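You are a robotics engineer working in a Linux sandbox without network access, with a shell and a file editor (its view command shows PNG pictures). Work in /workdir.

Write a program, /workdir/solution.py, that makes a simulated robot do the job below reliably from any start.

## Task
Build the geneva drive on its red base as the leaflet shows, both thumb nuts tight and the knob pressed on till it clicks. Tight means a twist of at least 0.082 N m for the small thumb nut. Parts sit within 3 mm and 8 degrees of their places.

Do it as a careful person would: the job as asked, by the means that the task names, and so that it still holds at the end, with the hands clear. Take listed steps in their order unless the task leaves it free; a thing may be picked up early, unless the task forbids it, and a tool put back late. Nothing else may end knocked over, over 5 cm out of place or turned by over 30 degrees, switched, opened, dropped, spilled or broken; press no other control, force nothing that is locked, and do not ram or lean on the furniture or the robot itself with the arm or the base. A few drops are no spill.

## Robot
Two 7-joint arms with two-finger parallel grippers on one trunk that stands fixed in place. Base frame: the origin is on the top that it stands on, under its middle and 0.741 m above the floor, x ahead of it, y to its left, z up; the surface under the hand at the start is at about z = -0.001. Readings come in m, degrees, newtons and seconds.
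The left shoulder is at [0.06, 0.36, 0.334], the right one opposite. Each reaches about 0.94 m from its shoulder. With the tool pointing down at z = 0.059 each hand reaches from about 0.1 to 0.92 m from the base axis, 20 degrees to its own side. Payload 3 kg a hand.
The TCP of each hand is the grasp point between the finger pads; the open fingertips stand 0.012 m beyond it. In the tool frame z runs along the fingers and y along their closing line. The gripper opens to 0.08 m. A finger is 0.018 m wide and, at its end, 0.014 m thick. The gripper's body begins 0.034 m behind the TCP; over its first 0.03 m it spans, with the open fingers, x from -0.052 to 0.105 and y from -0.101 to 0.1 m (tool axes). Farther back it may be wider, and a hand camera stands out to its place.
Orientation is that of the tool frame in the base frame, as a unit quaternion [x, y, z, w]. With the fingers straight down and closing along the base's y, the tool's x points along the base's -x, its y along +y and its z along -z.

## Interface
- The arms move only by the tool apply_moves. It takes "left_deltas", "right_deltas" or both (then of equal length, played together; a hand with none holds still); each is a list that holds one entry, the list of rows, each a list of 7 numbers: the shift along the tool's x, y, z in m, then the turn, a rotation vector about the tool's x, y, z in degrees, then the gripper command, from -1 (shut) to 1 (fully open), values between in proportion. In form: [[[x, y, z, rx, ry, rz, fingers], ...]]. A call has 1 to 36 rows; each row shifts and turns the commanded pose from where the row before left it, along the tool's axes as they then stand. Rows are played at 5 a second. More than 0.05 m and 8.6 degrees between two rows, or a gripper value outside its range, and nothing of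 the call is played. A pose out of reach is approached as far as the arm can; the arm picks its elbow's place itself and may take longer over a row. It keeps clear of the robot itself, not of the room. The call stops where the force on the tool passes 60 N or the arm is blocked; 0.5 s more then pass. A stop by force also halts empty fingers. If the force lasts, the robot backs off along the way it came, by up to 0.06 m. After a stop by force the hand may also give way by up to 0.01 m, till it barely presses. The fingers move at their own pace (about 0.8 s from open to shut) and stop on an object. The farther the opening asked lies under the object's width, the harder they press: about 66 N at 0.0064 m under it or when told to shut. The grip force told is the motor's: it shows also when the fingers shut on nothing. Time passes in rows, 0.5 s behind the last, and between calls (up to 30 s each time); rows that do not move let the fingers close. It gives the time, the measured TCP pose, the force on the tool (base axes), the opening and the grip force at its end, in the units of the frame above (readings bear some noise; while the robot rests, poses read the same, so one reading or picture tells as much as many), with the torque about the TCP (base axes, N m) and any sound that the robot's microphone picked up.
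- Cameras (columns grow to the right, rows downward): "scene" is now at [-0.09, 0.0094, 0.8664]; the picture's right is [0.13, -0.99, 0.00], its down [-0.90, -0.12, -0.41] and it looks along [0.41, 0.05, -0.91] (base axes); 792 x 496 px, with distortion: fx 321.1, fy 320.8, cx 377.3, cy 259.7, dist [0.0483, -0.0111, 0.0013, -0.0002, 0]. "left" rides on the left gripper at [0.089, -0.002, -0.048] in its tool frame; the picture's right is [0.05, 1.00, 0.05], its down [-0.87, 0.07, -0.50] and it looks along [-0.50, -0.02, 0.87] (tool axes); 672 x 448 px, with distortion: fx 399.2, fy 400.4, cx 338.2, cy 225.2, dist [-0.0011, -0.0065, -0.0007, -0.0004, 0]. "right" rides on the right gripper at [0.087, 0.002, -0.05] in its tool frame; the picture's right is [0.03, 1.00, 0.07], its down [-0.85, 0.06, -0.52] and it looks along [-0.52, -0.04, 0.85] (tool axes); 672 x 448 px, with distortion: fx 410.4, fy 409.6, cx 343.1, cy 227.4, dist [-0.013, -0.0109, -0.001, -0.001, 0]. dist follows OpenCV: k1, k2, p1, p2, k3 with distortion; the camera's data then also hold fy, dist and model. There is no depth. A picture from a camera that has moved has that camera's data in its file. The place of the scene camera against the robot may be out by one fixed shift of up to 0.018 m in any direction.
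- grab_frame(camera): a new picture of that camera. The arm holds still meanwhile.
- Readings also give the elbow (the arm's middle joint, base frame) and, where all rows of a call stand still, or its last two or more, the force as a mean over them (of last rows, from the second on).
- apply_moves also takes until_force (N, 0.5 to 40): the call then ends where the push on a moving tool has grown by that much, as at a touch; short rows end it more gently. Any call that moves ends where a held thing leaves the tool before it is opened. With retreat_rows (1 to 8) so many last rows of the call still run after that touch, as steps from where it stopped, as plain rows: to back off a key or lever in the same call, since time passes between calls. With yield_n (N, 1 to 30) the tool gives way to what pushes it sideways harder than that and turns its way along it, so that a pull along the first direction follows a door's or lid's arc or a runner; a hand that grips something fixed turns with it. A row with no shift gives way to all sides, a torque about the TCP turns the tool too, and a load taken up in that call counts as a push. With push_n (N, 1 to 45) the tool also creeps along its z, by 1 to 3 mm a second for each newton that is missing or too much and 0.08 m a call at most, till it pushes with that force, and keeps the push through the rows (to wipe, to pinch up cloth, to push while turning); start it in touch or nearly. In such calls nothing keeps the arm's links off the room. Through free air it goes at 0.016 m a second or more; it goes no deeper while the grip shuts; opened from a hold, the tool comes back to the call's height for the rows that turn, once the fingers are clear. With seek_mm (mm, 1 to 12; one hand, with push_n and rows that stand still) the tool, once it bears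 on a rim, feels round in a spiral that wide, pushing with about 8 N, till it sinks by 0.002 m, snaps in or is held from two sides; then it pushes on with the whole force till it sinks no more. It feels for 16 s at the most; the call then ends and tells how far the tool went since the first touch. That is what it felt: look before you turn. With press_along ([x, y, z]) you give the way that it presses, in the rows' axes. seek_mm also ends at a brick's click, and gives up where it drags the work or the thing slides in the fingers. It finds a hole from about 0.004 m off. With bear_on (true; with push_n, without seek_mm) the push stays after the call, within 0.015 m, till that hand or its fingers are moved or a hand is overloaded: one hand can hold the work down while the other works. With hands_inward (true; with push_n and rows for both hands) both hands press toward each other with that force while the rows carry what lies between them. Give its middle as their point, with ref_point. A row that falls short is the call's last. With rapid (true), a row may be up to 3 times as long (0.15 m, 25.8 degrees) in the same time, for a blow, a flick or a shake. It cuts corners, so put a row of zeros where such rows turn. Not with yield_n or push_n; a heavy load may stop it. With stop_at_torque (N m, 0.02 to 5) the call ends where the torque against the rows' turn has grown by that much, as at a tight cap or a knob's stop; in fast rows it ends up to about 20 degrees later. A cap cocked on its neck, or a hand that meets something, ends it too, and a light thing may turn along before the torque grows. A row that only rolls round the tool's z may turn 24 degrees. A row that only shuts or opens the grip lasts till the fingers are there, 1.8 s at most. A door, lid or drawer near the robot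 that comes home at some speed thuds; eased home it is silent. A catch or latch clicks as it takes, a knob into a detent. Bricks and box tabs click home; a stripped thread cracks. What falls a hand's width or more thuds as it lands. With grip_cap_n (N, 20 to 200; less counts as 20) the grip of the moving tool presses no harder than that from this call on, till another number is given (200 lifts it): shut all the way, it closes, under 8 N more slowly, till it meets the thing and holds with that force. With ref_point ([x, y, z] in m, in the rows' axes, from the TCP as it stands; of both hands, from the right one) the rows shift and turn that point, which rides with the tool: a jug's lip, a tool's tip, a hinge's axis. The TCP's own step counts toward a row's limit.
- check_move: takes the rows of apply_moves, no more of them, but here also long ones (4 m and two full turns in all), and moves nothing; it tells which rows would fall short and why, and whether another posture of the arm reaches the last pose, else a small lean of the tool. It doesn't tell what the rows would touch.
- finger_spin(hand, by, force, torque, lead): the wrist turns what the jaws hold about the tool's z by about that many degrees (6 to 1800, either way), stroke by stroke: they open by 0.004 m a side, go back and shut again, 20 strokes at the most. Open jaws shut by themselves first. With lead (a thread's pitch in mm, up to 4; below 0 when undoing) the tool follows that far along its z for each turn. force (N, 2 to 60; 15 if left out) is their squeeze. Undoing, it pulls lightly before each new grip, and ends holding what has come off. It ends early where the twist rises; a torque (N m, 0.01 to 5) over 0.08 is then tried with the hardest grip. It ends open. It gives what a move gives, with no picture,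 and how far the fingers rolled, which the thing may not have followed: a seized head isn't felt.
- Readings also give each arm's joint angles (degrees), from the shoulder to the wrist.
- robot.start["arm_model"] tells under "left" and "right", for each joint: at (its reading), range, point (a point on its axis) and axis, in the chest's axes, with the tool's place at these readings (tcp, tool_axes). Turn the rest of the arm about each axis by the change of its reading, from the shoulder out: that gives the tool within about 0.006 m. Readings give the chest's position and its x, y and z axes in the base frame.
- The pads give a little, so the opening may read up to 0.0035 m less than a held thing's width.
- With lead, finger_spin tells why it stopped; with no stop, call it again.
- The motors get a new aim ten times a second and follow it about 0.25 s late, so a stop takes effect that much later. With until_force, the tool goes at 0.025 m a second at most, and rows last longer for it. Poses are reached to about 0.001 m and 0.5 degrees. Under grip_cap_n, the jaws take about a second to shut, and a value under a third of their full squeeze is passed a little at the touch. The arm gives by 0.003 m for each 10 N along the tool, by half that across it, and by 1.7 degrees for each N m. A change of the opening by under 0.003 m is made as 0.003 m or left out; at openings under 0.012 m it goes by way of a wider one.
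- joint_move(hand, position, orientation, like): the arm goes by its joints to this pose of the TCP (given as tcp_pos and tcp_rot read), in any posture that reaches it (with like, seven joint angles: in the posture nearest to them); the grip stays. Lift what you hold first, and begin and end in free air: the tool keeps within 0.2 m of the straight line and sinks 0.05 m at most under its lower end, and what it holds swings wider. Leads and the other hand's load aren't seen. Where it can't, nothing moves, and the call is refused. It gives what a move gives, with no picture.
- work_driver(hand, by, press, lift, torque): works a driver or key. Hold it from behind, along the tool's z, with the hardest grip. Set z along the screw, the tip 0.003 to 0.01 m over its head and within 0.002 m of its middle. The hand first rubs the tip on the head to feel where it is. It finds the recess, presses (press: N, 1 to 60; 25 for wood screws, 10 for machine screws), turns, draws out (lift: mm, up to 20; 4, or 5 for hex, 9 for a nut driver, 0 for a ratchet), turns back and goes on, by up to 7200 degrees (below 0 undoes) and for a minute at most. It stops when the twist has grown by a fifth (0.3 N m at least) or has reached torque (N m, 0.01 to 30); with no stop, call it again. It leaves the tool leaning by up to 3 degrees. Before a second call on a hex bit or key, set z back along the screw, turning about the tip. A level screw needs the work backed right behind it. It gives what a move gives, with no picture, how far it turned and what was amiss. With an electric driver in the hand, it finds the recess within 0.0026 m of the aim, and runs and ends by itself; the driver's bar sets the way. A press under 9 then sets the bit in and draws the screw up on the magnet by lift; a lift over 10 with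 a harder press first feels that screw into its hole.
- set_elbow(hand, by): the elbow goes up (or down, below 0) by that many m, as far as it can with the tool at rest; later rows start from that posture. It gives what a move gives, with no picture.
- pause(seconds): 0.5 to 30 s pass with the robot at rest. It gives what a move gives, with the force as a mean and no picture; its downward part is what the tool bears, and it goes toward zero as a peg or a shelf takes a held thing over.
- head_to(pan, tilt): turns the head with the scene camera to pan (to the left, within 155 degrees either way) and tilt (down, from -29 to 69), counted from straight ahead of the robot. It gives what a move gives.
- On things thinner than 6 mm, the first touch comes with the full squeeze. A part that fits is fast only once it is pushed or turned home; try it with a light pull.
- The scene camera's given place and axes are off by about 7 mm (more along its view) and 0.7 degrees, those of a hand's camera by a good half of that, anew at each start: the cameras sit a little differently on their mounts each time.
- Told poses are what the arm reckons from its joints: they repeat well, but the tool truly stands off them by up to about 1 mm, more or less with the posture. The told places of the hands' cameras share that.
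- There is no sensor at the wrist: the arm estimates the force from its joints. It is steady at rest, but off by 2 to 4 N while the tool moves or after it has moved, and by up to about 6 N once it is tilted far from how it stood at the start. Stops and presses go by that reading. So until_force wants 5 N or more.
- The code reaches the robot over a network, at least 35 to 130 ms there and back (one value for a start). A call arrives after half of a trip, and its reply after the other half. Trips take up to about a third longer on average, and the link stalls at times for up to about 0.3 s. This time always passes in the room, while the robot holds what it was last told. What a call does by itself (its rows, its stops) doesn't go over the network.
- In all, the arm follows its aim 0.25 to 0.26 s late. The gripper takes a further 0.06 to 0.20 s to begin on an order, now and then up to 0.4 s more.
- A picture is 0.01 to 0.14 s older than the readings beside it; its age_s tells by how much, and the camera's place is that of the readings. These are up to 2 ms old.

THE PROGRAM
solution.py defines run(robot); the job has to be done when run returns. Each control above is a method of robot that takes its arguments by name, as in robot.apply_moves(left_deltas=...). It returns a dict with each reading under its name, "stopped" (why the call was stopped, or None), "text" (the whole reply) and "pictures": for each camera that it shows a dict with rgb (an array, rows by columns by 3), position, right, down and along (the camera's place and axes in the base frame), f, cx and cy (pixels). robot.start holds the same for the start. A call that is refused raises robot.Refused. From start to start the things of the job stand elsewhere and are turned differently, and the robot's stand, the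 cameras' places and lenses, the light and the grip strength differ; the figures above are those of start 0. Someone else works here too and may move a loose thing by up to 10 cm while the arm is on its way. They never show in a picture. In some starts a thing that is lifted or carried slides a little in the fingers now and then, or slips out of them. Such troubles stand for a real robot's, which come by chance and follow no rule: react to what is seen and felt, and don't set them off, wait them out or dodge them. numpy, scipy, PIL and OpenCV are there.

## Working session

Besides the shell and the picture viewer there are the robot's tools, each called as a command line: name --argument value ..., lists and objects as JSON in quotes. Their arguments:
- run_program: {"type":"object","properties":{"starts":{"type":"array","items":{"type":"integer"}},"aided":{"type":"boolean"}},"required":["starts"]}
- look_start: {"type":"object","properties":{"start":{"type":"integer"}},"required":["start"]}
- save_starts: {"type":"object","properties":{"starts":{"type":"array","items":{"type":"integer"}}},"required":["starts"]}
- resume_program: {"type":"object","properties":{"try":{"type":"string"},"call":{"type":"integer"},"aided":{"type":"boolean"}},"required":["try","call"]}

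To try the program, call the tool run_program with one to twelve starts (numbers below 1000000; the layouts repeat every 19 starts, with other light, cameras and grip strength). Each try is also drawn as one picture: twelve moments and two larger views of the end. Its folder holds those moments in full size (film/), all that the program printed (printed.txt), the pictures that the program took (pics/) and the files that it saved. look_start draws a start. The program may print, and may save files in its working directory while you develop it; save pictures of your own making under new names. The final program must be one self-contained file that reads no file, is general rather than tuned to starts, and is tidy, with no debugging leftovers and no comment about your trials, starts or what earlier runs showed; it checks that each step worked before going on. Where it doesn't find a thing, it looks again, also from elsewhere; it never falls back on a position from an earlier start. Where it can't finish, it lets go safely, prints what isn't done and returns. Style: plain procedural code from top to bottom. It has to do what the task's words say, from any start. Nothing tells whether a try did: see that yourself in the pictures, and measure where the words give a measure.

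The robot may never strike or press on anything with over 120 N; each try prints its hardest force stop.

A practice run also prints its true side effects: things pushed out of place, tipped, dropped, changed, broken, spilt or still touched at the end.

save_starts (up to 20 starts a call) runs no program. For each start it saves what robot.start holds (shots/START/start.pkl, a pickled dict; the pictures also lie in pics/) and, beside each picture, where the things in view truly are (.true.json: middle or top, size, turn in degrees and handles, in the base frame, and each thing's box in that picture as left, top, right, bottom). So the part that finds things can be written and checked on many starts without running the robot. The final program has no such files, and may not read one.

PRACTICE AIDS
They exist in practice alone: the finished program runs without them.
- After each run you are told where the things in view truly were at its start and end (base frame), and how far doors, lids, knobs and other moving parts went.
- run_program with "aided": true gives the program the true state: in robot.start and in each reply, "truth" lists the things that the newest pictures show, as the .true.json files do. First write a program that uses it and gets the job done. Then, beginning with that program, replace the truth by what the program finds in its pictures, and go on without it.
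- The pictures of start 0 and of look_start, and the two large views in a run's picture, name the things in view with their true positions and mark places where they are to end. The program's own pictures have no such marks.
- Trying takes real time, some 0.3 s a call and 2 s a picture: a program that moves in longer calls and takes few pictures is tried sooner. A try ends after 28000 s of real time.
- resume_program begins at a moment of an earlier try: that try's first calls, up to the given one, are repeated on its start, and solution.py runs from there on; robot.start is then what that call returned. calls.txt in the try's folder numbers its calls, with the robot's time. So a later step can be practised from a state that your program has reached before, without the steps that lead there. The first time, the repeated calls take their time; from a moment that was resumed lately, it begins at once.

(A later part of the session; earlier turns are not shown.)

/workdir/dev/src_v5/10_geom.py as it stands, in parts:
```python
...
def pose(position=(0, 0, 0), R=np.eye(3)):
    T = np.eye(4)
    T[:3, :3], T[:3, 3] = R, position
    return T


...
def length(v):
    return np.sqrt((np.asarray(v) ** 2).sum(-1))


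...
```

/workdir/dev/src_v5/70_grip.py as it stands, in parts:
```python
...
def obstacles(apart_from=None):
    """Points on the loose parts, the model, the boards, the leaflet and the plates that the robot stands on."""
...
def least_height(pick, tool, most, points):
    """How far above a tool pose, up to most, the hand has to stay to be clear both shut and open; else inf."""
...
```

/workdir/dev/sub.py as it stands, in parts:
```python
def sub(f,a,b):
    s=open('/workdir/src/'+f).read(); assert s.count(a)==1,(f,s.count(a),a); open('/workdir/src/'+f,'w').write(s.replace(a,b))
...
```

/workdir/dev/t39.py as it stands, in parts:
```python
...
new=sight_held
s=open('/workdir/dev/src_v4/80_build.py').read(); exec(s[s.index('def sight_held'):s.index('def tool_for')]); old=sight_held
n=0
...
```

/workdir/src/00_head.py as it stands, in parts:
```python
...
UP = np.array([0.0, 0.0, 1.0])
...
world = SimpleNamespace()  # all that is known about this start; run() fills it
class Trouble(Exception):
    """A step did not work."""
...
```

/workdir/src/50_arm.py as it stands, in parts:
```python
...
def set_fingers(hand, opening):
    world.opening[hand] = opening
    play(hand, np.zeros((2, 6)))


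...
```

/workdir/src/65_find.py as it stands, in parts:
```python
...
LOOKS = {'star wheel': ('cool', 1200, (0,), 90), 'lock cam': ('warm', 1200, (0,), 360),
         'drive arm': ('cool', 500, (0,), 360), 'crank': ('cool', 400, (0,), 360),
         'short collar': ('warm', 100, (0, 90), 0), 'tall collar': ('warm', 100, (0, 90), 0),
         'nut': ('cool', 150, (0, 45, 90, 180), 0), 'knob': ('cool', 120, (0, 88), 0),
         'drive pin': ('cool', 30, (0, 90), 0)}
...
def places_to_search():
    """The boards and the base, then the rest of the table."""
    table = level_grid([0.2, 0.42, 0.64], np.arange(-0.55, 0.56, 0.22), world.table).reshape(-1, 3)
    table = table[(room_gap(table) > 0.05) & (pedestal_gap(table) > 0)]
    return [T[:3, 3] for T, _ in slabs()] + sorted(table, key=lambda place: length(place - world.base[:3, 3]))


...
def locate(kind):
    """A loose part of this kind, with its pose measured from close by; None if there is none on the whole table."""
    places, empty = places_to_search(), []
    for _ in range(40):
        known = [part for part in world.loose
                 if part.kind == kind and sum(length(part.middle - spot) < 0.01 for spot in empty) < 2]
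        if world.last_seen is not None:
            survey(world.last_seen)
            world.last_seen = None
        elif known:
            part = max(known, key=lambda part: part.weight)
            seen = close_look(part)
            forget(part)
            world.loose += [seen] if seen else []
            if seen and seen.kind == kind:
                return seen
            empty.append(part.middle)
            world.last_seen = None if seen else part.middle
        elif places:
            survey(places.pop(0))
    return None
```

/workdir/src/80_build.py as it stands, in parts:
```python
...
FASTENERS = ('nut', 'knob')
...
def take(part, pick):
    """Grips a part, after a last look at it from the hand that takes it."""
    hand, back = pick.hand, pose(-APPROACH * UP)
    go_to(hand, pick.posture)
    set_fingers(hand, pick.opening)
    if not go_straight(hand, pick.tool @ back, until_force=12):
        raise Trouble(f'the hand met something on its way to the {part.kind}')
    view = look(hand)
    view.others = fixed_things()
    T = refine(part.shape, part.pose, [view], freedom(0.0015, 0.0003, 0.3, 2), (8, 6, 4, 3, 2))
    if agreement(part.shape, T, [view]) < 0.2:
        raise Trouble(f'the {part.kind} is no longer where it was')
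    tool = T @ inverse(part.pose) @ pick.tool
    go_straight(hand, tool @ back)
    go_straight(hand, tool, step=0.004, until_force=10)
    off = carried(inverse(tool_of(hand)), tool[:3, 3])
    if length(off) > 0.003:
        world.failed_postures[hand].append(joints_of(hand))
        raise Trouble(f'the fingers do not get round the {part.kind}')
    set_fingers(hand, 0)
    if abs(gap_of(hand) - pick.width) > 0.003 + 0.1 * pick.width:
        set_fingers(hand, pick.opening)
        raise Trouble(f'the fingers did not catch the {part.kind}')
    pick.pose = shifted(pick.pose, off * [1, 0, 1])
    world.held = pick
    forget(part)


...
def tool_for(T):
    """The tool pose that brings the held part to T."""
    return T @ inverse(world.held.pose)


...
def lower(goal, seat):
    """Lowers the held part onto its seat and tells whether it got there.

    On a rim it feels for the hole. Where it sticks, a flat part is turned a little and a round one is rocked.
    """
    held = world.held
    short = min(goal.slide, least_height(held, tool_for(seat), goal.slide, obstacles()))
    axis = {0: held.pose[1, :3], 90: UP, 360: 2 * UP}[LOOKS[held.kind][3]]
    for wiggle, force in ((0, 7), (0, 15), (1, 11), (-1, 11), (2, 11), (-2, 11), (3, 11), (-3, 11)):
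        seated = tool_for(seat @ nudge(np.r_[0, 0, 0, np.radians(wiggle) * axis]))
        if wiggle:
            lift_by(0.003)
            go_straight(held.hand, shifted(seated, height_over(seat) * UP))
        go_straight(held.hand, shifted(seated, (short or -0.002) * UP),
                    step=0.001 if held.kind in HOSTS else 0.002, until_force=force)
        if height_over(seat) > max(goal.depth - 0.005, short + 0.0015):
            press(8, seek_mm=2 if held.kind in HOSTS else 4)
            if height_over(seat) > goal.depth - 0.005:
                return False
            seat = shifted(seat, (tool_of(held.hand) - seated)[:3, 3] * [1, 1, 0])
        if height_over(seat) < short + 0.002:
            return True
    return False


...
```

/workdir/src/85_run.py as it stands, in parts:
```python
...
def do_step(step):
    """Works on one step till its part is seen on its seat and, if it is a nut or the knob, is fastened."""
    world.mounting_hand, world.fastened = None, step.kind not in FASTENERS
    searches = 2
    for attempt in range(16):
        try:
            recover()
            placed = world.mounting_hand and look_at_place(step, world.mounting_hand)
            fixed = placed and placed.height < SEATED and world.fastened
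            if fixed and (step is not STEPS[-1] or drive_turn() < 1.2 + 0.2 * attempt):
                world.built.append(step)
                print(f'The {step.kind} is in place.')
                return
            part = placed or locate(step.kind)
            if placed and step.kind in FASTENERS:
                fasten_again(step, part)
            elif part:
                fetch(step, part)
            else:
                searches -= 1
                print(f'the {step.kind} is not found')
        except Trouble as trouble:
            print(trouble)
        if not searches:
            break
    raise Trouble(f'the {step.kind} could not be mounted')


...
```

```bash
cd /workdir && cat src/10_geom.py src/20_shapes.py src/30_fit.py
```

```text
# ---------------------------------------------------------------- poses and pictures

def turn(axis, degrees):
    """Rotation matrix (or a stack of them) about the x, y or z axis (0, 1, 2)."""
    angle = np.radians(np.asarray(degrees, float))
    c, s = np.cos(angle), np.sin(angle)
    i, j = (axis + 1) % 3, (axis + 2) % 3
    R = np.zeros(angle.shape + (3, 3))
    R[..., axis, axis] = 1
    R[..., i, i], R[..., i, j], R[..., j, i], R[..., j, j] = c, -s, s, c
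    return R


def pose(position=(0, 0, 0), R=np.eye(3)):
    T = np.eye(4)
    T[:3, :3], T[:3, 3] = R, position
    return T


def spin(degrees):
    return pose(R=turn(2, degrees))


def inverse(T):
    return pose(-T[:3, 3] @ T[:3, :3], T[:3, :3].T)


def shifted(T, by):
    return pose(by) @ T


def carried(T, points):
    return np.asarray(points) @ T[:3, :3].T + T[:3, 3]


def nudge(step):
    """Pose from a shift and a rotation vector in radians."""
    return pose(step[:3], cv2.Rodrigues(np.asarray(step[3:6], float))[0])


def rotation_vector(R):
    return Rotation.from_matrix(R).as_rotvec()


def length(v):
    return np.sqrt((np.asarray(v) ** 2).sum(-1))


def unit(v):
    return np.asarray(v) / np.maximum(length(v), 1e-12)[..., None]


def angle_between(a, b):
    return np.degrees(np.arccos(np.clip(unit(a) @ unit(b), -1, 1)))


def heading(v):
    return np.degrees(np.arctan2(v[1], v[0]))


def wrapped(degrees, period=360):
    return (degrees + period / 2) % period - period / 2


def make_view(picture):
    """A picture with its camera pose and its colours as logarithms, so that light cancels out."""
    U, _, V = np.linalg.svd(np.stack([picture[axis] for axis in ('right', 'down', 'along')], 1))
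    told = pose(picture['position'], U @ V)
    rgb = picture['rgb'].astype(np.float32)
    return SimpleNamespace(
        told=told, pose=told, others=[], rgb=rgb, tone=np.log(cv2.GaussianBlur(rgb, (0, 0), 0.7) + 6),
        K=np.array([[picture['f'], 0, picture['cx']],
                    [0, picture.get('fy', picture['f']), picture['cy']], [0, 0, 1]]),
        dist=np.array(picture.get('dist', np.zeros(5)), float))


def project(view, points):
    """Pixels of points in the base frame."""
    q = (points - view.pose[:3, 3]) @ view.pose[:3, :3]
    depth = np.maximum(q[..., 2], 0.55 * np.hypot(q[..., 0], q[..., 1]) + 1e-9)
    x, y = q[..., 0] / depth, q[..., 1] / depth
    k1, k2, p1, p2, k3 = view.dist
    r = x * x + y * y
    stretch = 1 + r * (k1 + r * (k2 + r * k3))
    u = x * stretch + 2 * p1 * x * y + p2 * (r + 2 * x * x)
    v = y * stretch + 2 * p2 * x * y + p1 * (r + 2 * y * y)
    return np.stack([u * view.K[0, 0] + view.K[0, 2], v * view.K[1, 1] + view.K[1, 2]], -1)


def on_level(view, pixels, z):
    """Where the rays through these pixels meet the height z."""
    flat = cv2.undistortPoints(np.array(pixels, float).reshape(-1, 1, 2), view.K, view.dist)[:, 0]
    rays = np.c_[flat, np.ones(len(flat))] @ view.pose[:3, :3].T
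    return view.pose[:3, 3] + rays * ((z - view.pose[2, 3]) / np.minimum(rays[:, 2:], -0.01))


def in_picture(view, pixels, border=2):
    height, width = view.rgb.shape[:2]
    return ((pixels > border) & (pixels < [width - 1 - border, height - 1 - border])).all(-1)


def sample(image, pixels):
    """Values of an image at a 2-D array of pixels."""
    return cv2.remap(image, pixels.astype(np.float32), None, cv2.INTER_LINEAR,
                     borderMode=cv2.BORDER_REPLICATE)


def hue_of(tone):
    """Red over green and green over blue."""
    return tone[..., :2] - tone[..., 1:]


def level_grid(xs, ys, z):
    x, y = np.meshgrid(xs, ys, indexing='ij')
    return np.stack([x, y, np.full(x.shape, z)], -1)


def patches(mask, least):
    """The connected parts of a mask with at least so many cells, the largest first."""
    labels, _ = ndimage.label(mask)
    sizes = np.bincount(labels.ravel())[1:]
    return [labels == i + 1 for i in np.argsort(-sizes) if sizes[i] >= least]
# ---------------------------------------------------------------- shapes of the things
# Drawings are in millimetres at the nominal size; the true size is measured at each start.

POST_X, TALL_POST, SHORT_POST = 34, 77.7, 66.7


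def arc(x, y, radius, start=0, end=360):
    angles = np.radians(np.linspace(start, end, int(abs(end - start) / 7.5) + 2))
    points = np.c_[x + radius * np.cos(angles), y + radius * np.sin(angles)]
    return points[:-1] if end - start == 360 else points


def band_round(*circles):
    """Outline of a band stretched round circles, each (x, y, radius)."""
    return cv2.convexHull(np.float32(np.concatenate([arc(*circle) for circle in circles])))[:, 0].astype(float)


def plate(outline, low, high):
    """A solid as a stack of rings of corner points."""
    return np.array([np.c_[outline, np.full(len(outline), z)] for z in (low, high)])


def turned(x, y, *profile):
    """A round solid from (radius, height) pairs, from the bottom up."""
    return np.array([plate(arc(x, y, radius), z, z)[0] for radius, z in profile])


def edges_of(rings, spacing, hollow):
    """Rows of point, direction, the two faces' normals and sharpness along a solid's edges."""
    onward = np.roll(rings, -1, 1)
    sides = unit(np.cross(onward[:-1] - rings[:-1], rings[1:] - rings[:-1])) * (-1 if hollow else 1)
    faces = np.concatenate([0 * sides[:1] - UP, sides, 0 * sides[:1] + UP])
    round_about, upward = (rings, onward, faces[:-1], faces[1:]), (rings[:-1], rings[1:], np.roll(sides, 1, 1), sides)
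    rows = []
    for group in [round_about] if hollow else [round_about, upward]:
        start, end, one, other = (array.reshape(-1, 3) for array in group)
        reach = np.cumsum(length(end - start))
        marks = np.arange(spacing / 2, reach[-1], spacing)
        i = np.searchsorted(reach, marks)
        direction = unit(end - start)[i]
        rows.append(np.c_[end[i] - direction * (reach[i] - marks)[:, None], direction, one[i], other[i],
                          (one[i] * other[i]).sum(1) < 0.75])
    return np.concatenate(rows)


def thinned(points, spacing):
    return points[np.unique(np.rint(points / spacing) @ [1e6, 1e3, 1], return_index=True)[1]]


def make_shape(solids, holes, scale, spacing=1.5):
    """Edges, points on the skin and in the core, and a map of the lowest and highest z of solids with holes."""
    edges = np.concatenate([edges_of(rings, spacing, False) for rings in solids]
                           + [edges_of(rings, spacing, True) for rings in holes])
    corners = np.concatenate([rings.reshape(-1, 3) for rings in solids])
    cell, origin = 0.5, corners.min(0)[:2] - 2
    size = np.ceil((corners.max(0)[:2] + 2 - origin) / cell).astype(int)
    low, high = np.full(size, np.inf), np.full(size, -np.inf)

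    def within(ring):
        outline = np.int32(np.round((ring[:, :2] - origin)[:, ::-1] / cell * 16))
        return cv2.fillPoly(np.zeros(size, np.uint8), [outline], 1, shift=4) > 0

    for ring in (ring for rings in solids for ring in rings):
        cells = within(ring)
        low[cells], high[cells] = np.minimum(low[cells], ring[0, 2]), np.maximum(high[cells], ring[0, 2])
    for rings in holes:
        cells = within(rings[0])
        high[cells & (high <= rings[-1, 0, 2])] = rings[0, 0, 2]
        low[cells & (low >= rings[0, 0, 2])] = rings[-1, 0, 2]
    cells = np.argwhere(ndimage.binary_erosion(high > low, iterations=2)[::2, ::2]) * 2
    bottoms, tops = (np.c_[cells * cell + origin, z[cells[:, 0], cells[:, 1]]] for z in (low, high))
    k, middle = scale * MM, (corners.min(0) + corners.max(0)) / 2
    return SimpleNamespace(
        skin=thinned(np.concatenate([edges[:, :3], tops]), 2 * spacing) * k,
        core=thinned(np.linspace(bottoms + UP, tops - UP, 9).reshape(-1, 3), 2.5 * spacing) * k,
        points=edges[:, :3] * k, directions=edges[:, 3:6], faces=edges[:, 6:12].reshape(-1, 2, 3),
        sharp=edges[:, 12] > 0, spacing=spacing * k, corners=corners * k, low=low * k, high=high * k,
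        origin=origin * k, cell=cell * k, middle=middle * k, radius=length(corners - middle).max() * k)


def inside(shape, points):
    cells = np.clip(np.rint((points[..., :2] - shape.origin) / shape.cell).astype(int), 0, np.array(shape.low.shape) - 1)
    cells = cells[..., 0], cells[..., 1]
    return (points[..., 2] > shape.low[cells]) & (points[..., 2] < shape.high[cells])


def hidden_by(shape, points, eye):
    """Which points (in the shape's frame) the shape hides from an eye."""
    steps = np.cumsum(np.linspace(0.5, 3.5, 36))[:, None] * MM
    return inside(shape, points[:, None] + unit(eye - points)[:, None] * steps).any(1)


def seen_edges(shape, T, view, every=1):
    """Indices of the edge points that show as lines in a view."""
    eye = carried(inverse(T), view.pose[:3, 3])
    facing = np.einsum('nij,nj->ni', shape.faces, eye - shape.points) > 0
    index = np.flatnonzero((facing[:, 0] != facing[:, 1]) | (facing[:, 0] & shape.sharp))[::every]
    lift = unit((shape.faces[index] * (0.6 + 0.4 * facing[index, :, None])).sum(1)) * 0.9 * MM
    return index[~hidden_by(shape, shape.points[index] + lift, eye)]


def bore(x, radius, low, high):
    return plate(arc(x, 0, radius), low, high)


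def peg(x, radius, low, high):
    return turned(x, 0, (radius, low), (radius, high - 0.9), (radius - 0.9, high))


def rounded_plate(half_length, half_width, radius, thickness):
    return plate(band_round(*[(x * (half_length - radius), y * (half_width - radius), radius)
                              for x in (-1, 1) for y in (-1, 1)]), 0, thickness)


def bite(radius, cut):
    """The arc that a circle round the other post cuts out of a disc, and the half angle that it takes."""
    apart = 2 * POST_X
    taken, swept = (np.degrees(np.arccos((a * a + apart ** 2 - b * b) / (2 * a * apart)))
                    for a, b in ((radius, cut), (cut, radius)))
    return arc(apart, 0, cut, 180 + swept, 180 - swept), taken


def make_shapes(scale):
    hollow, taken = bite(37.1, 49.5)
    cam = np.concatenate([hollow[1:-1], arc(0, 0, 37.1, taken, 360 - taken)])
    slot = np.concatenate([[[48, -5.3]], arc(19.7, 0, 5.3, 270, 90), [[48, 5.3]]]) @ turn(2, 45)[:2, :2].T
    quarter = np.concatenate([bite(48.3, 37.6)[0], slot])
    star = np.concatenate([quarter @ turn(2, angle)[:2, :2].T for angle in (0, 90, 180, 270)])
    posts = [turned(x, 0, (5, 14), (5, top - 11), (3.9, top - 8.6), (3.9, top - 2.5), (3, top))
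             for x, top in ((-POST_X, TALL_POST), (POST_X, SHORT_POST))]
    label = plate(np.array([[28, -55], [88, -55], [88, -43], [28, -43]]), 14, 14.5)
    drawings = {
        'base': ([rounded_plate(100, 60, 12, 14), *posts, label], []),
        'posts': ([*posts, label], []),
        'board': ([rounded_plate(110, 100, 8, 12)], []),
        'short collar': ([bore(0, 11.9, 0, 12)], [bore(0, 5.2, 0, 12)]),
        'tall collar': ([bore(0, 10.9, 0, 23)], [bore(0, 5.2, 0, 23)]),
        'drive arm': ([plate(band_round((0, 0, 13), (48, 0, 8), (-22, 0, 8)), 0, 10), peg(-22, 3, 10, 40)],
                      [bore(0, 5.2, 0, 10), bore(48, 5.1, 1, 10)]),
        'drive pin': ([turned(0, 0, (3.9, 0), (5, 1.1), (5, 24), (3.9, 25.1))], []),
        'lock cam': ([plate(cam, 0, 10), bore(0, 13, 10, 21.8)], [bore(0, 5.2, 0, 21.8), bore(-22, 3.2, 0, 10)]),
        'star wheel': ([plate(star, 0, 8), bore(0, 11.9, 8, 19.8)], [bore(0, 5.2, 0, 19.8)]),
        'crank': ([plate(band_round((0, 0, 12), (-42, 0, 9.5)), 0, 10), peg(-42, 3, 10, 20)],
                  [bore(0, 5.2, 0, 10), bore(-22, 3.2, 0, 10)]),
        'nut': ([bore(0, 8.7, 0, 5.1), bore(0, 12.75, 5.1, 16)], [bore(0, 4.4, 0, 16)]),
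        'knob': ([bore(0, 8.6, 0, 10.3), turned(0, 0, (7.3, 6.3), (9, 16), (9.1, 26), (7.4, 28.8), (3, 30.4))],
                 [bore(0, 3.5, 0, 10)])}
    return {kind: make_shape(*drawing, scale, 2.5 if kind in ('base', 'board') else 1.2)
            for kind, drawing in drawings.items()}
# ---------------------------------------------------------------- fitting shapes to pictures

def drawn_edges(shape, T, view, index):
    """Pixels of edge points, the unit normals there and the pixel length that each stands for."""
    points = carried(T, shape.points[index])
    pixels = project(view, points)
    along = project(view, points + shape.directions[index] @ T[:3, :3].T * shape.spacing) - pixels
    return pixels, unit(along[:, ::-1] * [1, -1]), length(along)


def slopes_of(view):
    """Change of the three colours per pixel, to the right and downward."""
    if not hasattr(view, 'slopes'):
        mix = np.float32([[0.33, 0.34, 0.33], [1.2, -1.2, 0], [0.4, 0.4, -0.8]])
        smooth = cv2.GaussianBlur(view.rgb, (0, 0), 0.8) @ mix.T
        view.slopes = [cv2.Sobel(smooth, -1, 1 - k, k, scale=1 / 8) for k in (0, 1)]
        view.brightness = cv2.blur(smooth[..., 0], (7, 7))
        view.grain = max(0.25, float(np.median(length(view.slopes[0][::4, ::4]))))
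    return view.slopes


def nearest_lines(view, pixels, normals, reach):
    """How far along each normal the likeliest line in the picture lies, and how clear it is (0 to 1)."""
    step = 0.5 if reach < 5 else 1.0
    offsets = np.arange(-np.ceil(reach / step) - 1, np.ceil(reach / step) + 2) * step
    spots = pixels[:, None] + normals[:, None] * offsets[:, None]
    du, dv = (sample(slope, spots) for slope in slopes_of(view))
    nu, nv = np.float32(normals.T[:, :, None, None])
    across, along = length(du * nu + dv * nv), length(du * nv - dv * nu)[:, 1:-1]
    before, here, after = across[:, :-2], across[:, 1:-1], across[:, 2:]
    faint = 1.5 * view.grain + 0.015 * sample(view.brightness, pixels[:, None])
    clear = here ** 2 / (here ** 2 + faint ** 2 + 6 * along ** 2) * ((here >= before) & (here > after))
    rank = clear * (here / faint) ** 0.25 * np.exp(-(offsets[1:-1] / reach) ** 2)
    best = np.arange(len(pixels)), rank.argmax(1)
    fine = (after[best] - before[best]) / np.maximum(2 * (2 * here[best] - before[best] - after[best]), 1e-6)
    return offsets[1:-1][best[1]] + np.clip(fine, -0.5, 0.5) * step, clear[best]


def matches(shape, T, view, reach):
    """Edge points of a shape at T, each with the line in the view that it should lie on."""
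    index = seen_edges(shape, T, view)
    pixels, normals, spans = drawn_edges(shape, T, view, index)
    points = carried(T, shape.points[index])
    keep = in_picture(view, pixels, 3) & ~behind_fingers(view, points)
    for other, place in view.others:
        back = inverse(place)
        apart = length(carried(back @ T, shape.middle) - other.middle) - shape.radius - other.radius
        if other is not shape and apart < 0.03:
            keep[keep] = ~hidden_by(other, carried(back, points[keep] + MM * UP), carried(back, view.pose[:3, 3]))
    if not keep.any():
        keep[:1], spans = True, 0 * spans
    offsets, clear = nearest_lines(view, pixels[keep], normals[keep], reach)
    return SimpleNamespace(points=shape.points[index[keep]], normals=normals[keep], offsets=offsets, clear=clear,
                           targets=pixels[keep] + normals[keep] * offsets[:, None], spans=spans[keep])


def behind_fingers(view, points):
    """Which points the fingers of the camera's own hand hide."""
    points = carried(inverse(view.tool), points)
    toward = carried(inverse(view.tool), view.pose[:3, 3]) - points
    share = (np.linspace(-0.0105, 0.0105, 6) - points[:, :1]) / np.maximum(toward[:, :1], 1e-6)
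    y, z = (points[:, k:k + 1] + share * toward[:, k:k + 1] for k in (1, 2))
    out = np.abs(y) - view.gap / 2
    return ((share > -0.03) & (z < 0.0135) & (out > -0.001 + np.clip(-z - 0.01, 0, 0.012))
            & (out < 0.016 + np.clip(-z - 0.005, 0, 0.013))).any(1)


def misses(found, T, view):
    return ((project(view, carried(T, found.points)) - found.targets) * found.normals).sum(1)


def adjust(views, place, spreads, reaches):
    """Finds the numbers for which the shapes and poses from place(numbers, view) lie on the views' lines.

    The numbers start at zero and are expected to stay within about their spreads.
    """
    spreads = np.asarray(spreads, float)
    numbers = np.zeros(len(spreads))
    for reach in reaches:
        found = [[matches(shape, T, view, reach) for shape, T in place(numbers, view)] for view in views]

        def errors(values):
            return np.concatenate([misses(f, T, view) for view, some in zip(views, found)
                                   for f, (_, T) in zip(some, place(values, view))])

        error = errors(numbers)
        slope = np.stack([(errors(numbers + step) - error) / 1e-5 for step in np.eye(len(spreads)) * 1e-5], 1)
        trust = np.concatenate([f.clear ** 2 * f.spans / 10 for some in found for f in some])
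        change = np.zeros(len(spreads))
        for width in (0.6, 0.4, 0.3):
            weight = trust / (1 + ((error + slope @ change) / (width * reach)) ** 2) ** 2 / (0.3 * reach) ** 2
            change = -np.linalg.solve(slope.T * weight @ slope + np.diag(spreads ** -2),
                                      slope.T @ (weight * error) + numbers / spreads ** 2)
        numbers = numbers + change
    return numbers


def support(shape, T, view):
    """Pixel length of the shape's edges that lie on lines of the view, and of all that should show.

    Edges count in full only if they are confirmed in every direction, so one straight line proves nothing.
    """
    found = matches(shape, T, view, 2)
    good = found.clear * np.exp(-(found.offsets / 1.3) ** 2)
    confirmed, expected = (np.linalg.det(found.normals.T * (found.spans * w) @ found.normals) for w in (good, 1))
    return np.array([np.sqrt(max(confirmed, 0) / max(expected, 1)), 1]) * found.spans.sum()


def agreement(shape, T, views):
    """The share of a shape's edges that the views confirm."""
    confirmed, expected = sum(support(shape, T, view) for view in views)
    return confirmed / (expected + 10)


def freedom(slide=0.0, rise=0.0, tip=0.0, swing=0.0):
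    """Spreads for a fit: level and upward in metres, tipping and swinging round in degrees."""
    return np.r_[slide, slide, rise, np.radians([tip, tip, swing])] + 1e-6


def refine(shape, T, views, spreads, reaches=(6, 4, 3, 2, 2), frame=None):
    """The pose near T that fits the views best. Spreads count in a frame, by default a level one at its middle."""
    frame = pose(carried(T, shape.middle)) if frame is None else frame
    within = inverse(frame) @ T
    numbers = adjust(views, lambda step, _: [(shape, frame @ nudge(step) @ within)], spreads, reaches)
    return frame @ nudge(numbers) @ within
```

```bash
cd /workdir && cat src/40_room.py src/60_calib.py src/70_grip.py
```

```text
# ---------------------------------------------------------------- the room, from the scene camera

LEAFLET_HALF_WIDTH, LEAFLET_HEIGHT, LEAFLET_LEAN = 0.21, 0.265, 0.139
WALL_DOUBT = 0.045  # the scene camera may show a wall this much too far off


def grey_of(view):
    """The camera's colour cast: the commonest hue of the bright pixels (robot, walls, paper)."""
    hues = hue_of(view.tone)[(view.rgb.max(2) < 245) & (view.rgb.min(2) > 50)]
    grey = np.median(hues, 0)
    for _ in range(6):
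        off = length(hues - grey)
        grey = np.median(hues[off <= max(0.06, np.percentile(off, 5))], 0)
    return grey


def rectangle_pose(points):
    """Pose of the smallest rectangle round level points, with x along its longer side."""
    middle, (a, b), angle = cv2.minAreaRect(np.float32(points[:, :2] / MM))
    return pose([middle[0] * MM, middle[1] * MM, world.table], turn(2, angle + 90 * (b > a)))


def find_leaflet(view):
    """Pose of the middle of the leaflet's lower edge, with x toward its back."""
    across = np.linspace(-0.95, 0.95, 12)[:, None] * [0, LEAFLET_HALF_WIDTH, 0]
    slope, side = np.array([LEAFLET_LEAN, 0, LEAFLET_HEIGHT]), np.array([0, LEAFLET_HALF_WIDTH, 0])
    upward = np.linspace(0.05, 0.95, 9)[:, None] * slope
    rim = np.concatenate([across, across + slope, upward + side, upward - side])
    outward = np.repeat(unit(np.array([-slope, slope, side, -side])), [12, 12, 9, 9], 0)
    paper = cv2.morphologyEx(view.tone[..., 2], cv2.MORPH_CLOSE, np.ones((7, 7)))

    def contrast(places, yaw, gap):
        inner, outer = (sample(paper, project(view, places[:, None] + (rim + s * outward) @ turn(2, yaw).T))
                        for s in (-gap, gap))
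        return np.tanh((inner - outer) / 0.15).mean(1)

    places = level_grid(np.arange(0.3, 0.7, 0.012), np.arange(-0.4, 0.4, 0.012), world.table).reshape(-1, 3)
    yaws = np.arange(-60, 61, 3.0)
    scores = np.array([contrast(places, yaw, 0.012) for yaw in yaws])
    i, j = np.unravel_index(scores.argmax(), scores.shape)
    places = places[j] + level_grid(*[np.arange(-0.015, 0.015, 0.003)] * 2, 0).reshape(-1, 3)
    yaws = yaws[i] + np.arange(-3, 4)
    scores = np.array([contrast(places, yaw, 0.007) for yaw in yaws])
    i, j = np.unravel_index(scores.argmax(), scores.shape)
    return pose(places[j], turn(2, yaws[i])), scores.max()


def find_walls(grid, wood):
    """The walls along the table's far and right edges, each as (outward normal, distance)."""
    rim = grid[wood & ~ndimage.binary_erosion(wood)]
    inside = grid[wood][::5]
    best, most = None, -1
    for yaw in np.arange(-44, 45):
        normals = np.array([[1, 0, 0], [0, -1, 0]]) @ turn(2, yaw).T
        distances = np.percentile(inside @ normals.T, 99.6, axis=0)
        along = (np.abs(rim @ normals.T - distances) < 0.008).sum()
        if along > most:
            best, most = list(zip(normals, distances - WALL_DOUBT)), along
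    return best


def read_room(view):
    """Finds the leaflet, the walls, the two boards and the base. Tells whether all were seen."""
    cell = 0.004
    grid = level_grid(np.arange(-0.3, 1.1, cell), np.arange(-1.0, 1.0, cell), world.table + 0.006)
    pixels = project(view, grid)
    tone = sample(cv2.GaussianBlur(view.tone, (0, 0), 1.0), pixels)
    hue = hue_of(tone) - grey_of(view)
    world.leaflet, clearness = find_leaflet(view)
    local = carried(inverse(world.leaflet), grid)
    ahead = ((grid[..., 0] > 0) & (grid[..., 0] < 0.65) & (np.abs(grid[..., 1]) < 0.6)
             & ((local[..., 0] < 0) | (np.abs(local[..., 1]) > LEAFLET_HALF_WIDTH)))
    green, red = ahead & (hue[..., 0] < -0.09), ahead & (hue[..., 0] > 0.33)
    bare = ahead & ~green & ~red & (np.abs(grid[..., 1]) < 0.25)
    world.wood = np.median(hue[bare], 0)
    wood = (length(hue - world.wood) < 0.5 * length(world.wood)) & in_picture(view, pixels)
    wood &= tone[..., 1] > np.median(tone[bare, 1]) - 0.6
    wood &= (local[..., 0] < 0) | (np.abs(local[..., 1]) > LEAFLET_HALF_WIDTH)
    world.walls = find_walls(grid, np.any(patches(ndimage.binary_opening(wood, iterations=2), 1500), 0))
    boards, bases = (patches(ndimage.binary_opening(mask, iterations=2), area / cell ** 2)
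                     for mask, area in ((green, 0.015), (red, 0.012)))
    world.boards = [rectangle_pose(grid[patch]) for patch in boards[:2]]
    if bases:
        world.base = rectangle_pose(grid[bases[0]])
    return bool(bases) and len(boards) >= 2 and clearness > 0.4
# ---------------------------------------------------------------- measuring the base and the hands' cameras

def base_in(view):
    """Rough pose of the base from its red patches, between which a sheen or mounted parts may hide it; or None."""
    grid = level_grid(*[np.arange(c - 0.24, c + 0.24, 0.002) for c in world.base[:2, 3]], world.table + 0.014)
    pixels = project(view, grid)
    hue = sample(hue_of(view.tone), pixels)
    shown = in_picture(view, pixels) & (room_gap(grid) > 0)
    hue -= np.median(hue[shown], 0)
    red = ndimage.binary_opening(shown & (hue[..., 0] > 0.16) & (hue[..., 0] > hue[..., 1]), iterations=3)
    plate = np.zeros((0, 3))
    for patch in patches(red, 100):
        joined = np.concatenate([plate, grid[patch]])
        if not len(plate) or (np.abs(carried(inverse(rectangle_pose(joined)), joined)[:, :2]) < [0.115, 0.07]).all():
            plate = joined
    return rectangle_pose(plate) if len(plate) > 1000 else None


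def fit_base(view, rough):
    """The base's pose on the table, its size against the known one and the share of its edges that show."""
    shape, eye = world.shapes['base'], view.pose[:3, 3]
    rough = rough @ spin(90 * round(heading((inverse(rough) @ world.base)[:, 0]) / 90))
    fits = [refine(shape, rough @ pose([x, y, 0]), [view], freedom(0.01, 0.012, swing=6), (24, 16, 12, 8, 5, 3, 2))
            for x in (-0.025, 0, 0.025) for y in (-0.015, 0, 0.015)]
    T = max(fits, key=lambda T: agreement(shape, T, [view]))
    size = (eye[2] - world.table) / (eye[2] - T[2, 3])
    return pose(eye + size * (T[:3, 3] - eye), T[:3, :3]), size, agreement(shape, T, [view])


def find_base(hand):
    """Looks for the base round its last known place and notes where it is. Gives that view and the size in it."""
    outward = heading(world.base[:3, 3] - SHOULDER[hand])
    for distance, yaws in ((0.3, [-80, 80]), (0.38, [-40, 0, 40]), (0.33, [-120, -60, 60, 120])):
        view = view_of(world.base[:3, 3], distance, (25, 10, 0), [hand], outward + np.array(yaws))
        rough = base_in(view) if view else None
        if rough is not None:
            T, size, share = fit_base(view, rough)
            if share > 0.25 and abs(size - 1) < 0.17:
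                world.base = T
                return view, size
    raise Trouble('the base is not found')


def base_views(hand, first):
    """Views of the base from several sides."""
    outward = heading(world.base[:3, 3] - SHOULDER[hand])
    side = np.sign(wrapped(heading(-first.tool[:3, 0]) - outward))
    views = [view_of(carried(world.base, [0, 0, 0.02]), 0.19, (tilt, 10), [hand], outward + side * (yaw + np.array([0, 15])))
             for yaw, tilt in ((70, -10), (0, 35), (-10, 0), (-95, 0))]
    return [first] + [view for view in views if view]


def median_hue(views, points):
    hues = []
    for view in views:
        pixels = project(view, points)
        hues.append(sample(hue_of(view.tone), pixels[None])[0, in_picture(view, pixels)])
    return np.median(np.concatenate(hues), 0)


def measure_colours(views):
    """Notes each hand camera's colour cast, from the bare table round the base, and the base's red in it."""
    grid = level_grid(*[np.arange(c - 0.15, c + 0.15, 0.01) for c in world.base[:2, 3]], world.table)
    bare = (room_gap(grid) > 0.01) & (pedestal_gap(grid) > 0.07) & (slab_gaps(grid).min(0) > 0.02)
    plate = grid[slab_gaps(grid)[-1] < -0.01] + sized(14) * UP
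    world.grey, world.red = {}, {}
    for hand in HANDS:
        own = [view for view in views if view.hand == hand]
        world.grey[hand] = median_hue(own, grid[bare]) - world.wood
        world.red[hand] = median_hue(own, plate) - world.grey[hand]


def fit_base_and_cameras(views, start, size):
    """Fits the base's pose and size and the true places of both hand cameras together."""
    shape = make_shapes(size)['base']

    # The numbers: height and size, then for each hand the base's x, y and turn and the camera's shift and turn.
    def place(numbers, view):
        own = numbers[2:].reshape(2, 9)[HANDS.index(view.hand)]
        view.pose = view.told @ nudge(own[3:])
        T = shifted(start, [*own[:2], numbers[0]]) @ spin(np.degrees(own[2]))
        return [(shape, T @ np.diag([1 + numbers[1]] * 3 + [1]))]

    spreads = [0.01, 0.03] + 2 * ([0.01, 0.01, 0.1] + [0.004] * 3 + [0.008] * 3)
    numbers = adjust(views, place, spreads, (24, 24, 24, 16, 16, 12, 8, 6, 4, 3, 2, 2))
    each = numbers[2:].reshape(2, 9)
    x, y, yaw = each[:, :3].mean(0)
    return SimpleNamespace(
        base=shifted(start, [x, y, numbers[0]]) @ spin(np.degrees(yaw)), scale=size * (1 + numbers[1]),
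        mount_error={hand: nudge(own[3:]) for hand, own in zip(HANDS, each)},
        shares=[agreement(*place(numbers, view)[0], [view]) for view in views])


def measure_base():
    """Finds the base, which way round it stands, the table's height, the parts' size and the cameras' errors."""
    views, sizes = [], []
    for hand in HANDS:
        first, size = find_base(hand)
        views += base_views(hand, first)
        sizes.append(size)
    fit = max((fit_base_and_cameras(views, world.base @ spin(yaw), np.mean(sizes)) for yaw in (0, 180)),
              key=lambda fit: sum(fit.shares))
    good = [view.hand for view, share in zip(views, fit.shares) if share > 0.35]
    if min(good.count(hand) for hand in HANDS) < 3 or len(good) < len(views) - 2:
        raise Trouble('the views of the base do not agree')
    world.base, world.table, world.mount_error = fit.base, fit.base[2, 3], fit.mount_error
    world.scale, world.shapes = fit.scale, make_shapes(fit.scale)
    for view in views:
        view.pose = view.told @ world.mount_error[view.hand]
    measure_colours(views)
# ---------------------------------------------------------------- choosing a grip

FINGERTIP, APPROACH, SPIN_STROKE = 0.012, 0.03, 150
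# Where the fingers hold each kind (mm): x of an upright axis, the width across it, the lowest and highest z
# of that band, and the z for the fingers' ends.
HOLDS = {'short collar': (0, 23.8, 0, 12, 3), 'tall collar': (0, 21.8, 0, 23, 12), 'drive arm': (0, 26, 0, 10, 2),
         'drive pin': (0, 10, 1, 24, 12), 'lock cam': (0, 26, 10, 21.8, 12), 'star wheel': (0, 23.8, 8, 19.8, 10.5),
         'crank': (0, 24, 0, 10, 2), 'nut': (0, 25.6, 5, 16, 5.5), 'knob': (0, 18.2, 14, 26, 14)}
PEG_HOLDS = {'drive arm': (-22, 6, 10, 39, 20), 'crank': (-42, 6, 10, 19, 11.6)}
# How far a part may slide down its post by itself, because the post's top stops the palm.
SLIDES = {'short collar': 28, 'tall collar': 16, 'drive arm': 16}
TILTS = (-90, -72, -58, -45, -38, -30, -25, -20, -15, 0, 15, 30, 45, 58, 72, 90)
STANDING, LYING = turn(1, [0, 15, -15]), turn(1, [90, -90])


def hand_boxes(opening, spare):
    """The gripper as boxes (least corner, greatest corner) in the tool frame, with spare room round the fingers."""
    half = opening / 2
    return np.array([
        [(-0.009 - spare, half, -0.01), (0.009 + spare, half + 0.014 + spare, FINGERTIP)],
        [(-0.011 - spare, half + 0.003, -0.034), (0.011 + spare, half + 0.027 + spare, -0.01)],
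        [(-0.025, -0.105, -0.1), (0.025, 0.105, -0.033)],
        [(-0.054, -0.027, -0.1), (0.0, 0.027, -0.043)],
        [(0.0, -0.017, -0.1), (0.08, 0.017, -0.056)]])


def hand_is_clear(hand, T, opening, spare, points):
    """Whether the gripper at T keeps off the table and off these points."""
    boxes, camera = hand_boxes(opening, spare), (world.mount[hand] @ world.mount_error[hand])[:3, 3] + [0.003, 0, -0.008]
    upward = np.r_[T[2, 0], -abs(T[2, 1]), T[2, 2]]
    if T[2, 3] - world.table + min((boxes * upward).min(1).sum(1).min(), camera @ T[2, :3] - 0.022) < 0.0012:
        return False
    local = carried(inverse(T), points)
    local = local[local[:, 2] < FINGERTIP + 0.002]
    if (length(local - camera) < 0.024).any():
        return False
    local[:, 1] = np.abs(local[:, 1])
    return (np.maximum(boxes[:, None, 0] - local, local - boxes[:, None, 1]).max(2) > 0.0012).all()


def obstacles(apart_from=None):
    """Points on the loose parts, the model, the boards, the leaflet and the plates that the robot stands on."""
    plates = level_grid(np.arange(-0.1, 0.17, 0.005), np.arange(-0.47, 0.47, 0.005), 0.0).reshape(-1, 3)
    things = fixed_things() + [(part.shape, part.pose) for part in world.loose if part is not apart_from]
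    sheet = level_grid(np.linspace(0, 0.5, 20), np.linspace(-1, 1, 50), 0).reshape(-1, 3)[:, [0, 1, 0]]
    sheet = carried(world.leaflet, sheet * [LEAFLET_LEAN, LEAFLET_HALF_WIDTH, LEAFLET_HEIGHT])
    return np.concatenate([plates[footing_gap(plates) < 0.003], sheet] + [carried(T, shape.skin) for shape, T in things])


def grips_across(hold, tilts, sides=None):
    """Grips that close across a hold's axis, with the tool at these tilts against it; from any side by default."""
    x, width, low, high, ends = sized(hold)
    band = np.arange(low, high, MM / 2)[:, None] * UP
    grips = []
    for tilt in tilts:
        for back in np.arange(0, 9, 2) - 6 * np.sin(np.radians(tilt)) ** 2:
            tool = pose(ends * UP, pointing_down(0, tilt)) @ pose(-(FINGERTIP + back * MM) * UP)
            across, _, along = carried(inverse(tool), band).T
            depth = FINGERTIP - along[np.abs(across) < 0.009]
            contact = (depth > 0).sum() / 2
            if contact >= 3.5 and depth.max() > 0.0025:
                cost = abs(tilt) / 12 + 0.5 * max(0, 8 - contact) + 0.1 * back + 0.6
                grips.append(SimpleNamespace(x=x, tool=tool, width=width, sides=sides, cost=cost))
    return grips


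def main_grips(kind, tilts):
    return grips_across(HOLDS[kind], tilts, (0, 180) if kind in PEG_HOLDS else None)


def grips_for_moving(part):
    """All grips that carry a part as it lies: also by its peg, by one end or from end to end."""
    grips = main_grips(part.kind, TILTS)
    if part.kind in PEG_HOLDS:
        grips += grips_across(PEG_HOLDS[part.kind], TILTS)
    elif not LOOKS[part.kind][3]:
        width, height = HOLDS[part.kind][1], 2 * part.shape.middle[2] / sized(1)
        if part.kind != 'nut':
            for z in (-3.5, 2, height - 2, height + 2):
                grips += grips_across((0, width, 0, HOLDS[part.kind][3], z), (58, -58, 72, -72, 90, -90))
        for side in (90, -90):
            endwise = pose(part.shape.middle, turn(1, 90) @ turn(2, side))
            grips += [SimpleNamespace(x=0, tool=endwise @ pose([aside, 0, depth - FINGERTIP]), width=sized(height),
                                      sides=None, cost=8 - 400 * depth + 500 * abs(aside))
                      for aside in (0, 0.0035, -0.0035, 0.007, -0.007)
                      for depth in np.arange(sized(width) / 2 - 0.002, 0.0015, -0.0025)]
    return grips


def rough_grips(part):
    """Grips from above between any two opposite spots of a part. It may shift as the fingers shut."""
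    skin, middle = carried(part.pose, part.shape.skin), carried(part.pose, part.shape.core.mean(0))
    grips = []
    for yaw, tilt in ((yaw, tilt) for yaw in range(0, 360, 15) for tilt in TILTS if abs(tilt) <= 45):
        for aside, depth in np.mgrid[-8:9:8, -6:7:3].T.reshape(-1, 2) * MM:
            tool = pose(middle, pointing_down(yaw, tilt)) @ pose([aside, 0, depth - FINGERTIP])
            local = carried(inverse(tool), skin)
            between = local[(np.abs(local[:, 0]) < 0.009) & (local[:, 2] < FINGERTIP)]
            if len(between) < 10:
                continue
            one, other = (between[np.abs(between[:, 1] - y) < MM].mean(0) for y in np.sort(between[:, 1])[[0, -1]])
            skew, width = angle_between(other - one, [0, 1, 0]), np.ptp(between[:, 1])
            hold = FINGERTIP - max(one[2], other[2])
            if skew < 14 and hold > 0.002 and max(abs(one[0]), abs(other[0])) < 0.0065 and width < 0.04:
                centred = inverse(part.pose) @ tool @ pose([0, (one[1] + other[1]) / 2, 0])
                cost = skew / 5 + abs(tilt) / 15 + 200 * abs(aside) + 600 * max(0, 0.005 - hold)
                grips.append(SimpleNamespace(x=0, tool=centred, width=width, sides=(0,), cost=cost))
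    return grips


def way_down(hand, T, above, near, roll=0):
    """The posture at a pose above from which the tool gets down to T, and its cost; or (None, inf)."""
    low, cost = best_posture(hand, T, near, pull=0.003, roll=roll)
    if low is None:
        return None, np.inf
    high, _ = best_posture(hand, above, low, pull=0.2)
    if high is None or np.abs(high - low).max() > 50:
        return None, np.inf
    return high, cost


def picks(hand, part, grip, points):
    """The ways to take a part with a grip, turned to any side round its axis; the best first."""
    is_round = not LOOKS[part.kind][3]
    ends = [part.pose]
    if part.kind in ('short collar', 'tall collar', 'drive pin'):
        ends.append(part.pose @ pose(2 * part.shape.middle, turn(0, 180)))
    found = []
    for T in ends:
        for yaw in grip.sides or heading(T[2, :3]) + np.arange(0, 360, 15):
            tool = T @ pose([grip.x, 0, 0]) @ spin(yaw) @ grip.tool
            if tool[2, 2] > -0.55 or abs(tool[2, 1]) > 0.6:
                continue
            for squeeze, (wider, spare) in enumerate(((0.012, 0.003), (0.007, 0.002), (0.005, 0.0005))):
                opening = max(grip.width + wider, 0.0125)
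                if hand_is_clear(hand, tool, opening, spare, points):
                    above = clear_above(tool @ pose(-APPROACH * UP), load_of(hand))
                    posture, cost = way_down(hand, tool, above, joints_of(hand))
                    if posture is not None:
                        found.append(SimpleNamespace(
                            hand=hand, kind=part.kind, shape=part.shape, width=grip.width, opening=opening, tool=tool,
                            pose=inverse(tool) @ T @ spin(yaw * is_round), posture=posture,
                            cost=grip.cost + cost + squeeze ** 2 + 4 * abs(tool[2, 1])))
                    break
    return sorted(found, key=lambda pick: pick.cost)


def least_height(pick, tool, most, points):
    """How far above a tool pose, up to most, the hand has to stay to be clear both shut and open; else inf."""
    near = points[length(points - tool[:3, 3]) < 0.17]
    for height in np.arange(0, most + MM, 0.002):
        if all(hand_is_clear(pick.hand, shifted(tool, height * UP), pick.width + wider, 0.001, near)
               for wider in (0.007, -0.001)):
            return height
    return np.inf


def placings(pick, goals, points):
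    """The ways to bring a part that is taken like this to each of the goals; the best first."""
    load = carried(pick.pose, pick.shape.corners[::6])
    found = []
    for goal in goals:
        tool = goal.pose @ inverse(pick.pose)
        short = least_height(pick, tool, goal.slide, points)
        if np.isfinite(short):
            above = clear_above(shifted(tool, goal.depth * UP), load)
            posture, cost = way_down(pick.hand, shifted(tool, short * UP), above, pick.posture, goal.roll)
            if posture is not None:
                found.append(SimpleNamespace(goal=goal, posture=posture, cost=cost + goal.cost + 60 * short))
    return sorted(found, key=lambda placing: placing.cost)


def plan_move(part, grips, goals, others):
    """The best pick and placing that bring a part to one of the goals, clear of other things' points; or None."""
    around = np.concatenate([others[length(others - part.middle) < 0.2], carried(part.pose, part.shape.skin)])
    best, least = None, np.inf
    for grip in sorted(grips, key=lambda grip: grip.cost):
        if grip.cost + 2.5 > least:
            break
        for hand in HANDS:
            for pick in picks(hand, part, grip, around)[:24 if LOOKS[part.kind][3] else 1]:
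                if pick.cost + 0.8 < least:
                    for placing in placings(pick, goals, others)[:1]:
                        if pick.cost + placing.cost < least:
                            best, least = (pick, placing), pick.cost + placing.cost
    return best


def seat_goals(step):
    """A step's seat in each of the turns in which its part fits there."""
    T = seat_of(step, world.base, world.drive)
    return [SimpleNamespace(pose=T @ spin(yaw), yaw=yaw, rest=None, depth=sized(step.entry - step.seat[2]), cost=0,
                            slide=sized(SLIDES.get(step.kind, 0)), roll=SPIN_STROKE * (step.kind == 'nut'))
            for yaw in range(0, 360, LOOKS[step.kind][3] or 15)]


def resting_goals(shape, leans):
    """Free places on the boards at which to let a part go with one of these leans, and how it then rests."""
    things = model_things(world.base, world.drive) + [(part.shape, part.pose) for part in world.loose]
    taken = np.concatenate([carried(T, other.skin[::8]) for other, T in things])

    def on_spot(spot, R):
        return pose(spot - (shape.corners @ R[2]).min() * UP, R)

    goals = []
    for board, size in slabs()[:-1]:
        steps = np.linspace(-1, 1, 7) * min(0.06, size[1] - shape.radius)
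        spots = carried(board, level_grid(steps, steps, size[2]).reshape(-1, 3))
        free = length((spots[:, None] - taken)[..., :2]).min(1) - shape.radius
        ease = 2 * np.minimum(free, 0.05) + np.minimum(room_gap(spots), 0.18) + np.minimum(pedestal_gap(spots), 0.25)
        best = np.argmax(ease + (free > 0.01))
        for R in (turn(2, yaw) @ lean for lean in leans for yaw in range(0, 360, 30) if free[best] > 0.01):
            flat = laid_flat(R, (0, 90, 180))
            goals.append(SimpleNamespace(pose=on_spot(spots[best], R), rest=on_spot(spots[best], flat), depth=0, slide=0,
                                         roll=0, cost=angle_between(R[:, 2], flat[:, 2]) / 6 + 10 * (0.53 - ease[best])))
    return goals


def plan_step(part, step, others, regrips=2):
    """The pick and placing that mount a part or, failing that, lay it down so that it can be mounted. Else None."""
    upright = [tilt for tilt in TILTS if abs(tilt) <= (0 if part.kind == 'nut' else 60)]
    plan = plan_move(part, main_grips(part.kind, upright), seat_goals(step), others)
    if plan:
        return plan
    is_round = not LOOKS[part.kind][3]
    for more, leans in enumerate([STANDING, LYING][:min(regrips, 1 + is_round)]):
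        goals = resting_goals(part.shape, leans)
        while goals:
            plan = plan_move(part, grips_for_moving(part), goals, others)
            if plan is None:
                break
            rest = plan[1].goal.rest
            if plan_step(noted(part.kind, rest), step, others, more):
                return plan
            goals = [goal for goal in goals if np.abs(goal.rest - rest)[:, 2 * is_round:].max() > 0.02]
    return None


def plan_rescue(part, others):
    """The pick and placing that only get a part out of a tight spot onto a board; or None."""
    return plan_move(part, rough_grips(part), resting_goals(part.shape, [part.pose[:3, :3]]), others)
```

```bash
cd /workdir && cp -r src dev/src_v6 && cat > /tmp/e1.py <<'E'
exec(open('dev/sub.py').read())
sub('65_find.py', """    places, empty = places_to_search(), []
    for _ in range(40):
        known = [part for part in world.loose
                 if part.kind == kind and sum(length(part.middle - spot) < 0.01 for spot in empty) < 2]
""", """    places = places_to_search()
    for _ in range(40):
        known = [part for part in world.loose
                 if part.kind == kind and sum(length(part.middle - spot) < 0.01 for spot in world.in_vain) < 3]
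""")
sub('65_find.py', "            empty.append(part.middle)\n", "            world.in_vain.append(part.middle)\n")
sub('80_build.py', """        set_fingers(hand, pick.opening)
        raise Trouble(f'the fingers did not catch""", """        set_fingers(hand, pick.opening)
        world.in_vain.append(part.middle)
        raise Trouble(f'the fingers did not catch""")
sub('85_run.py', """    world.mounting_hand, world.fastened = None, step.kind not in FASTENERS
""", """    world.mounting_hand, world.fastened = None, step.kind not in FASTENERS
    world.in_vain = []  # spots at which the part seemed to lie but did not
""")
sub('85_run.py', """                searches -= 1
""", """                searches, world.in_vain = searches - 1, []
""")
sub('80_build.py', """    On a rim it feels for the hole. Where it sticks, a flat part is turned a little and a round one is rocked.
    \"\"\"
    held = world.held
    short = min(goal.slide, least_height(held, tool_for(seat), goal.slide, obstacles()))
    axis = {0: held.pose[1, :3], 90: UP, 360: 2 * UP}[LOOKS[held.kind][3]]
""", """    On a rim it feels for the hole. Where it sticks, a flat part is turned a little and a round one is rocked.
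    \"\"\"
    held = world.held
    short = min(goal.slide, least_height(held, tool_for(seat), goal.slide, obstacles()))
    # One wiggle, as a rotation vector in degrees, by the part's symmetry.
    axis = {0: held.pose[1, :3], 90: UP, 360: 2 * UP}[LOOKS[held.kind][3]]
""")
E
python3 /tmp/e1.py && awk 'length>120{print FILENAME": "FNR": "length}' src/*.py; ls runs | tail -20; ls runs/035_start210/pics | head -8
```

```text
src/20_shapes.py: 82: 121
src/60_calib.py: 48: 125
src/62_model.py: 33: 123
src/65_find.py: 63: 122
src/65_find.py: 97: 123
src/65_find.py: 98: 122
src/65_find.py: 191: 121
src/70_grip.py: 29: 121
src/70_grip.py: 47: 121
src/70_grip.py: 214: 121
src/70_grip.py: 215: 121
034_start205
034_start206
034_start207
034_start208
034_start209
035_start210
035_start211
035_start212
035_start213
035_start214
035_start215
035_start216
035_start217
035_start218
035_start219
035_start220
035_start221
036_start219
037_start219
038_start219
000_left.json
000_left.png
000_right.json
000_right.png
000_scene.json
000_scene.png
005_scene.json
005_scene.png
```

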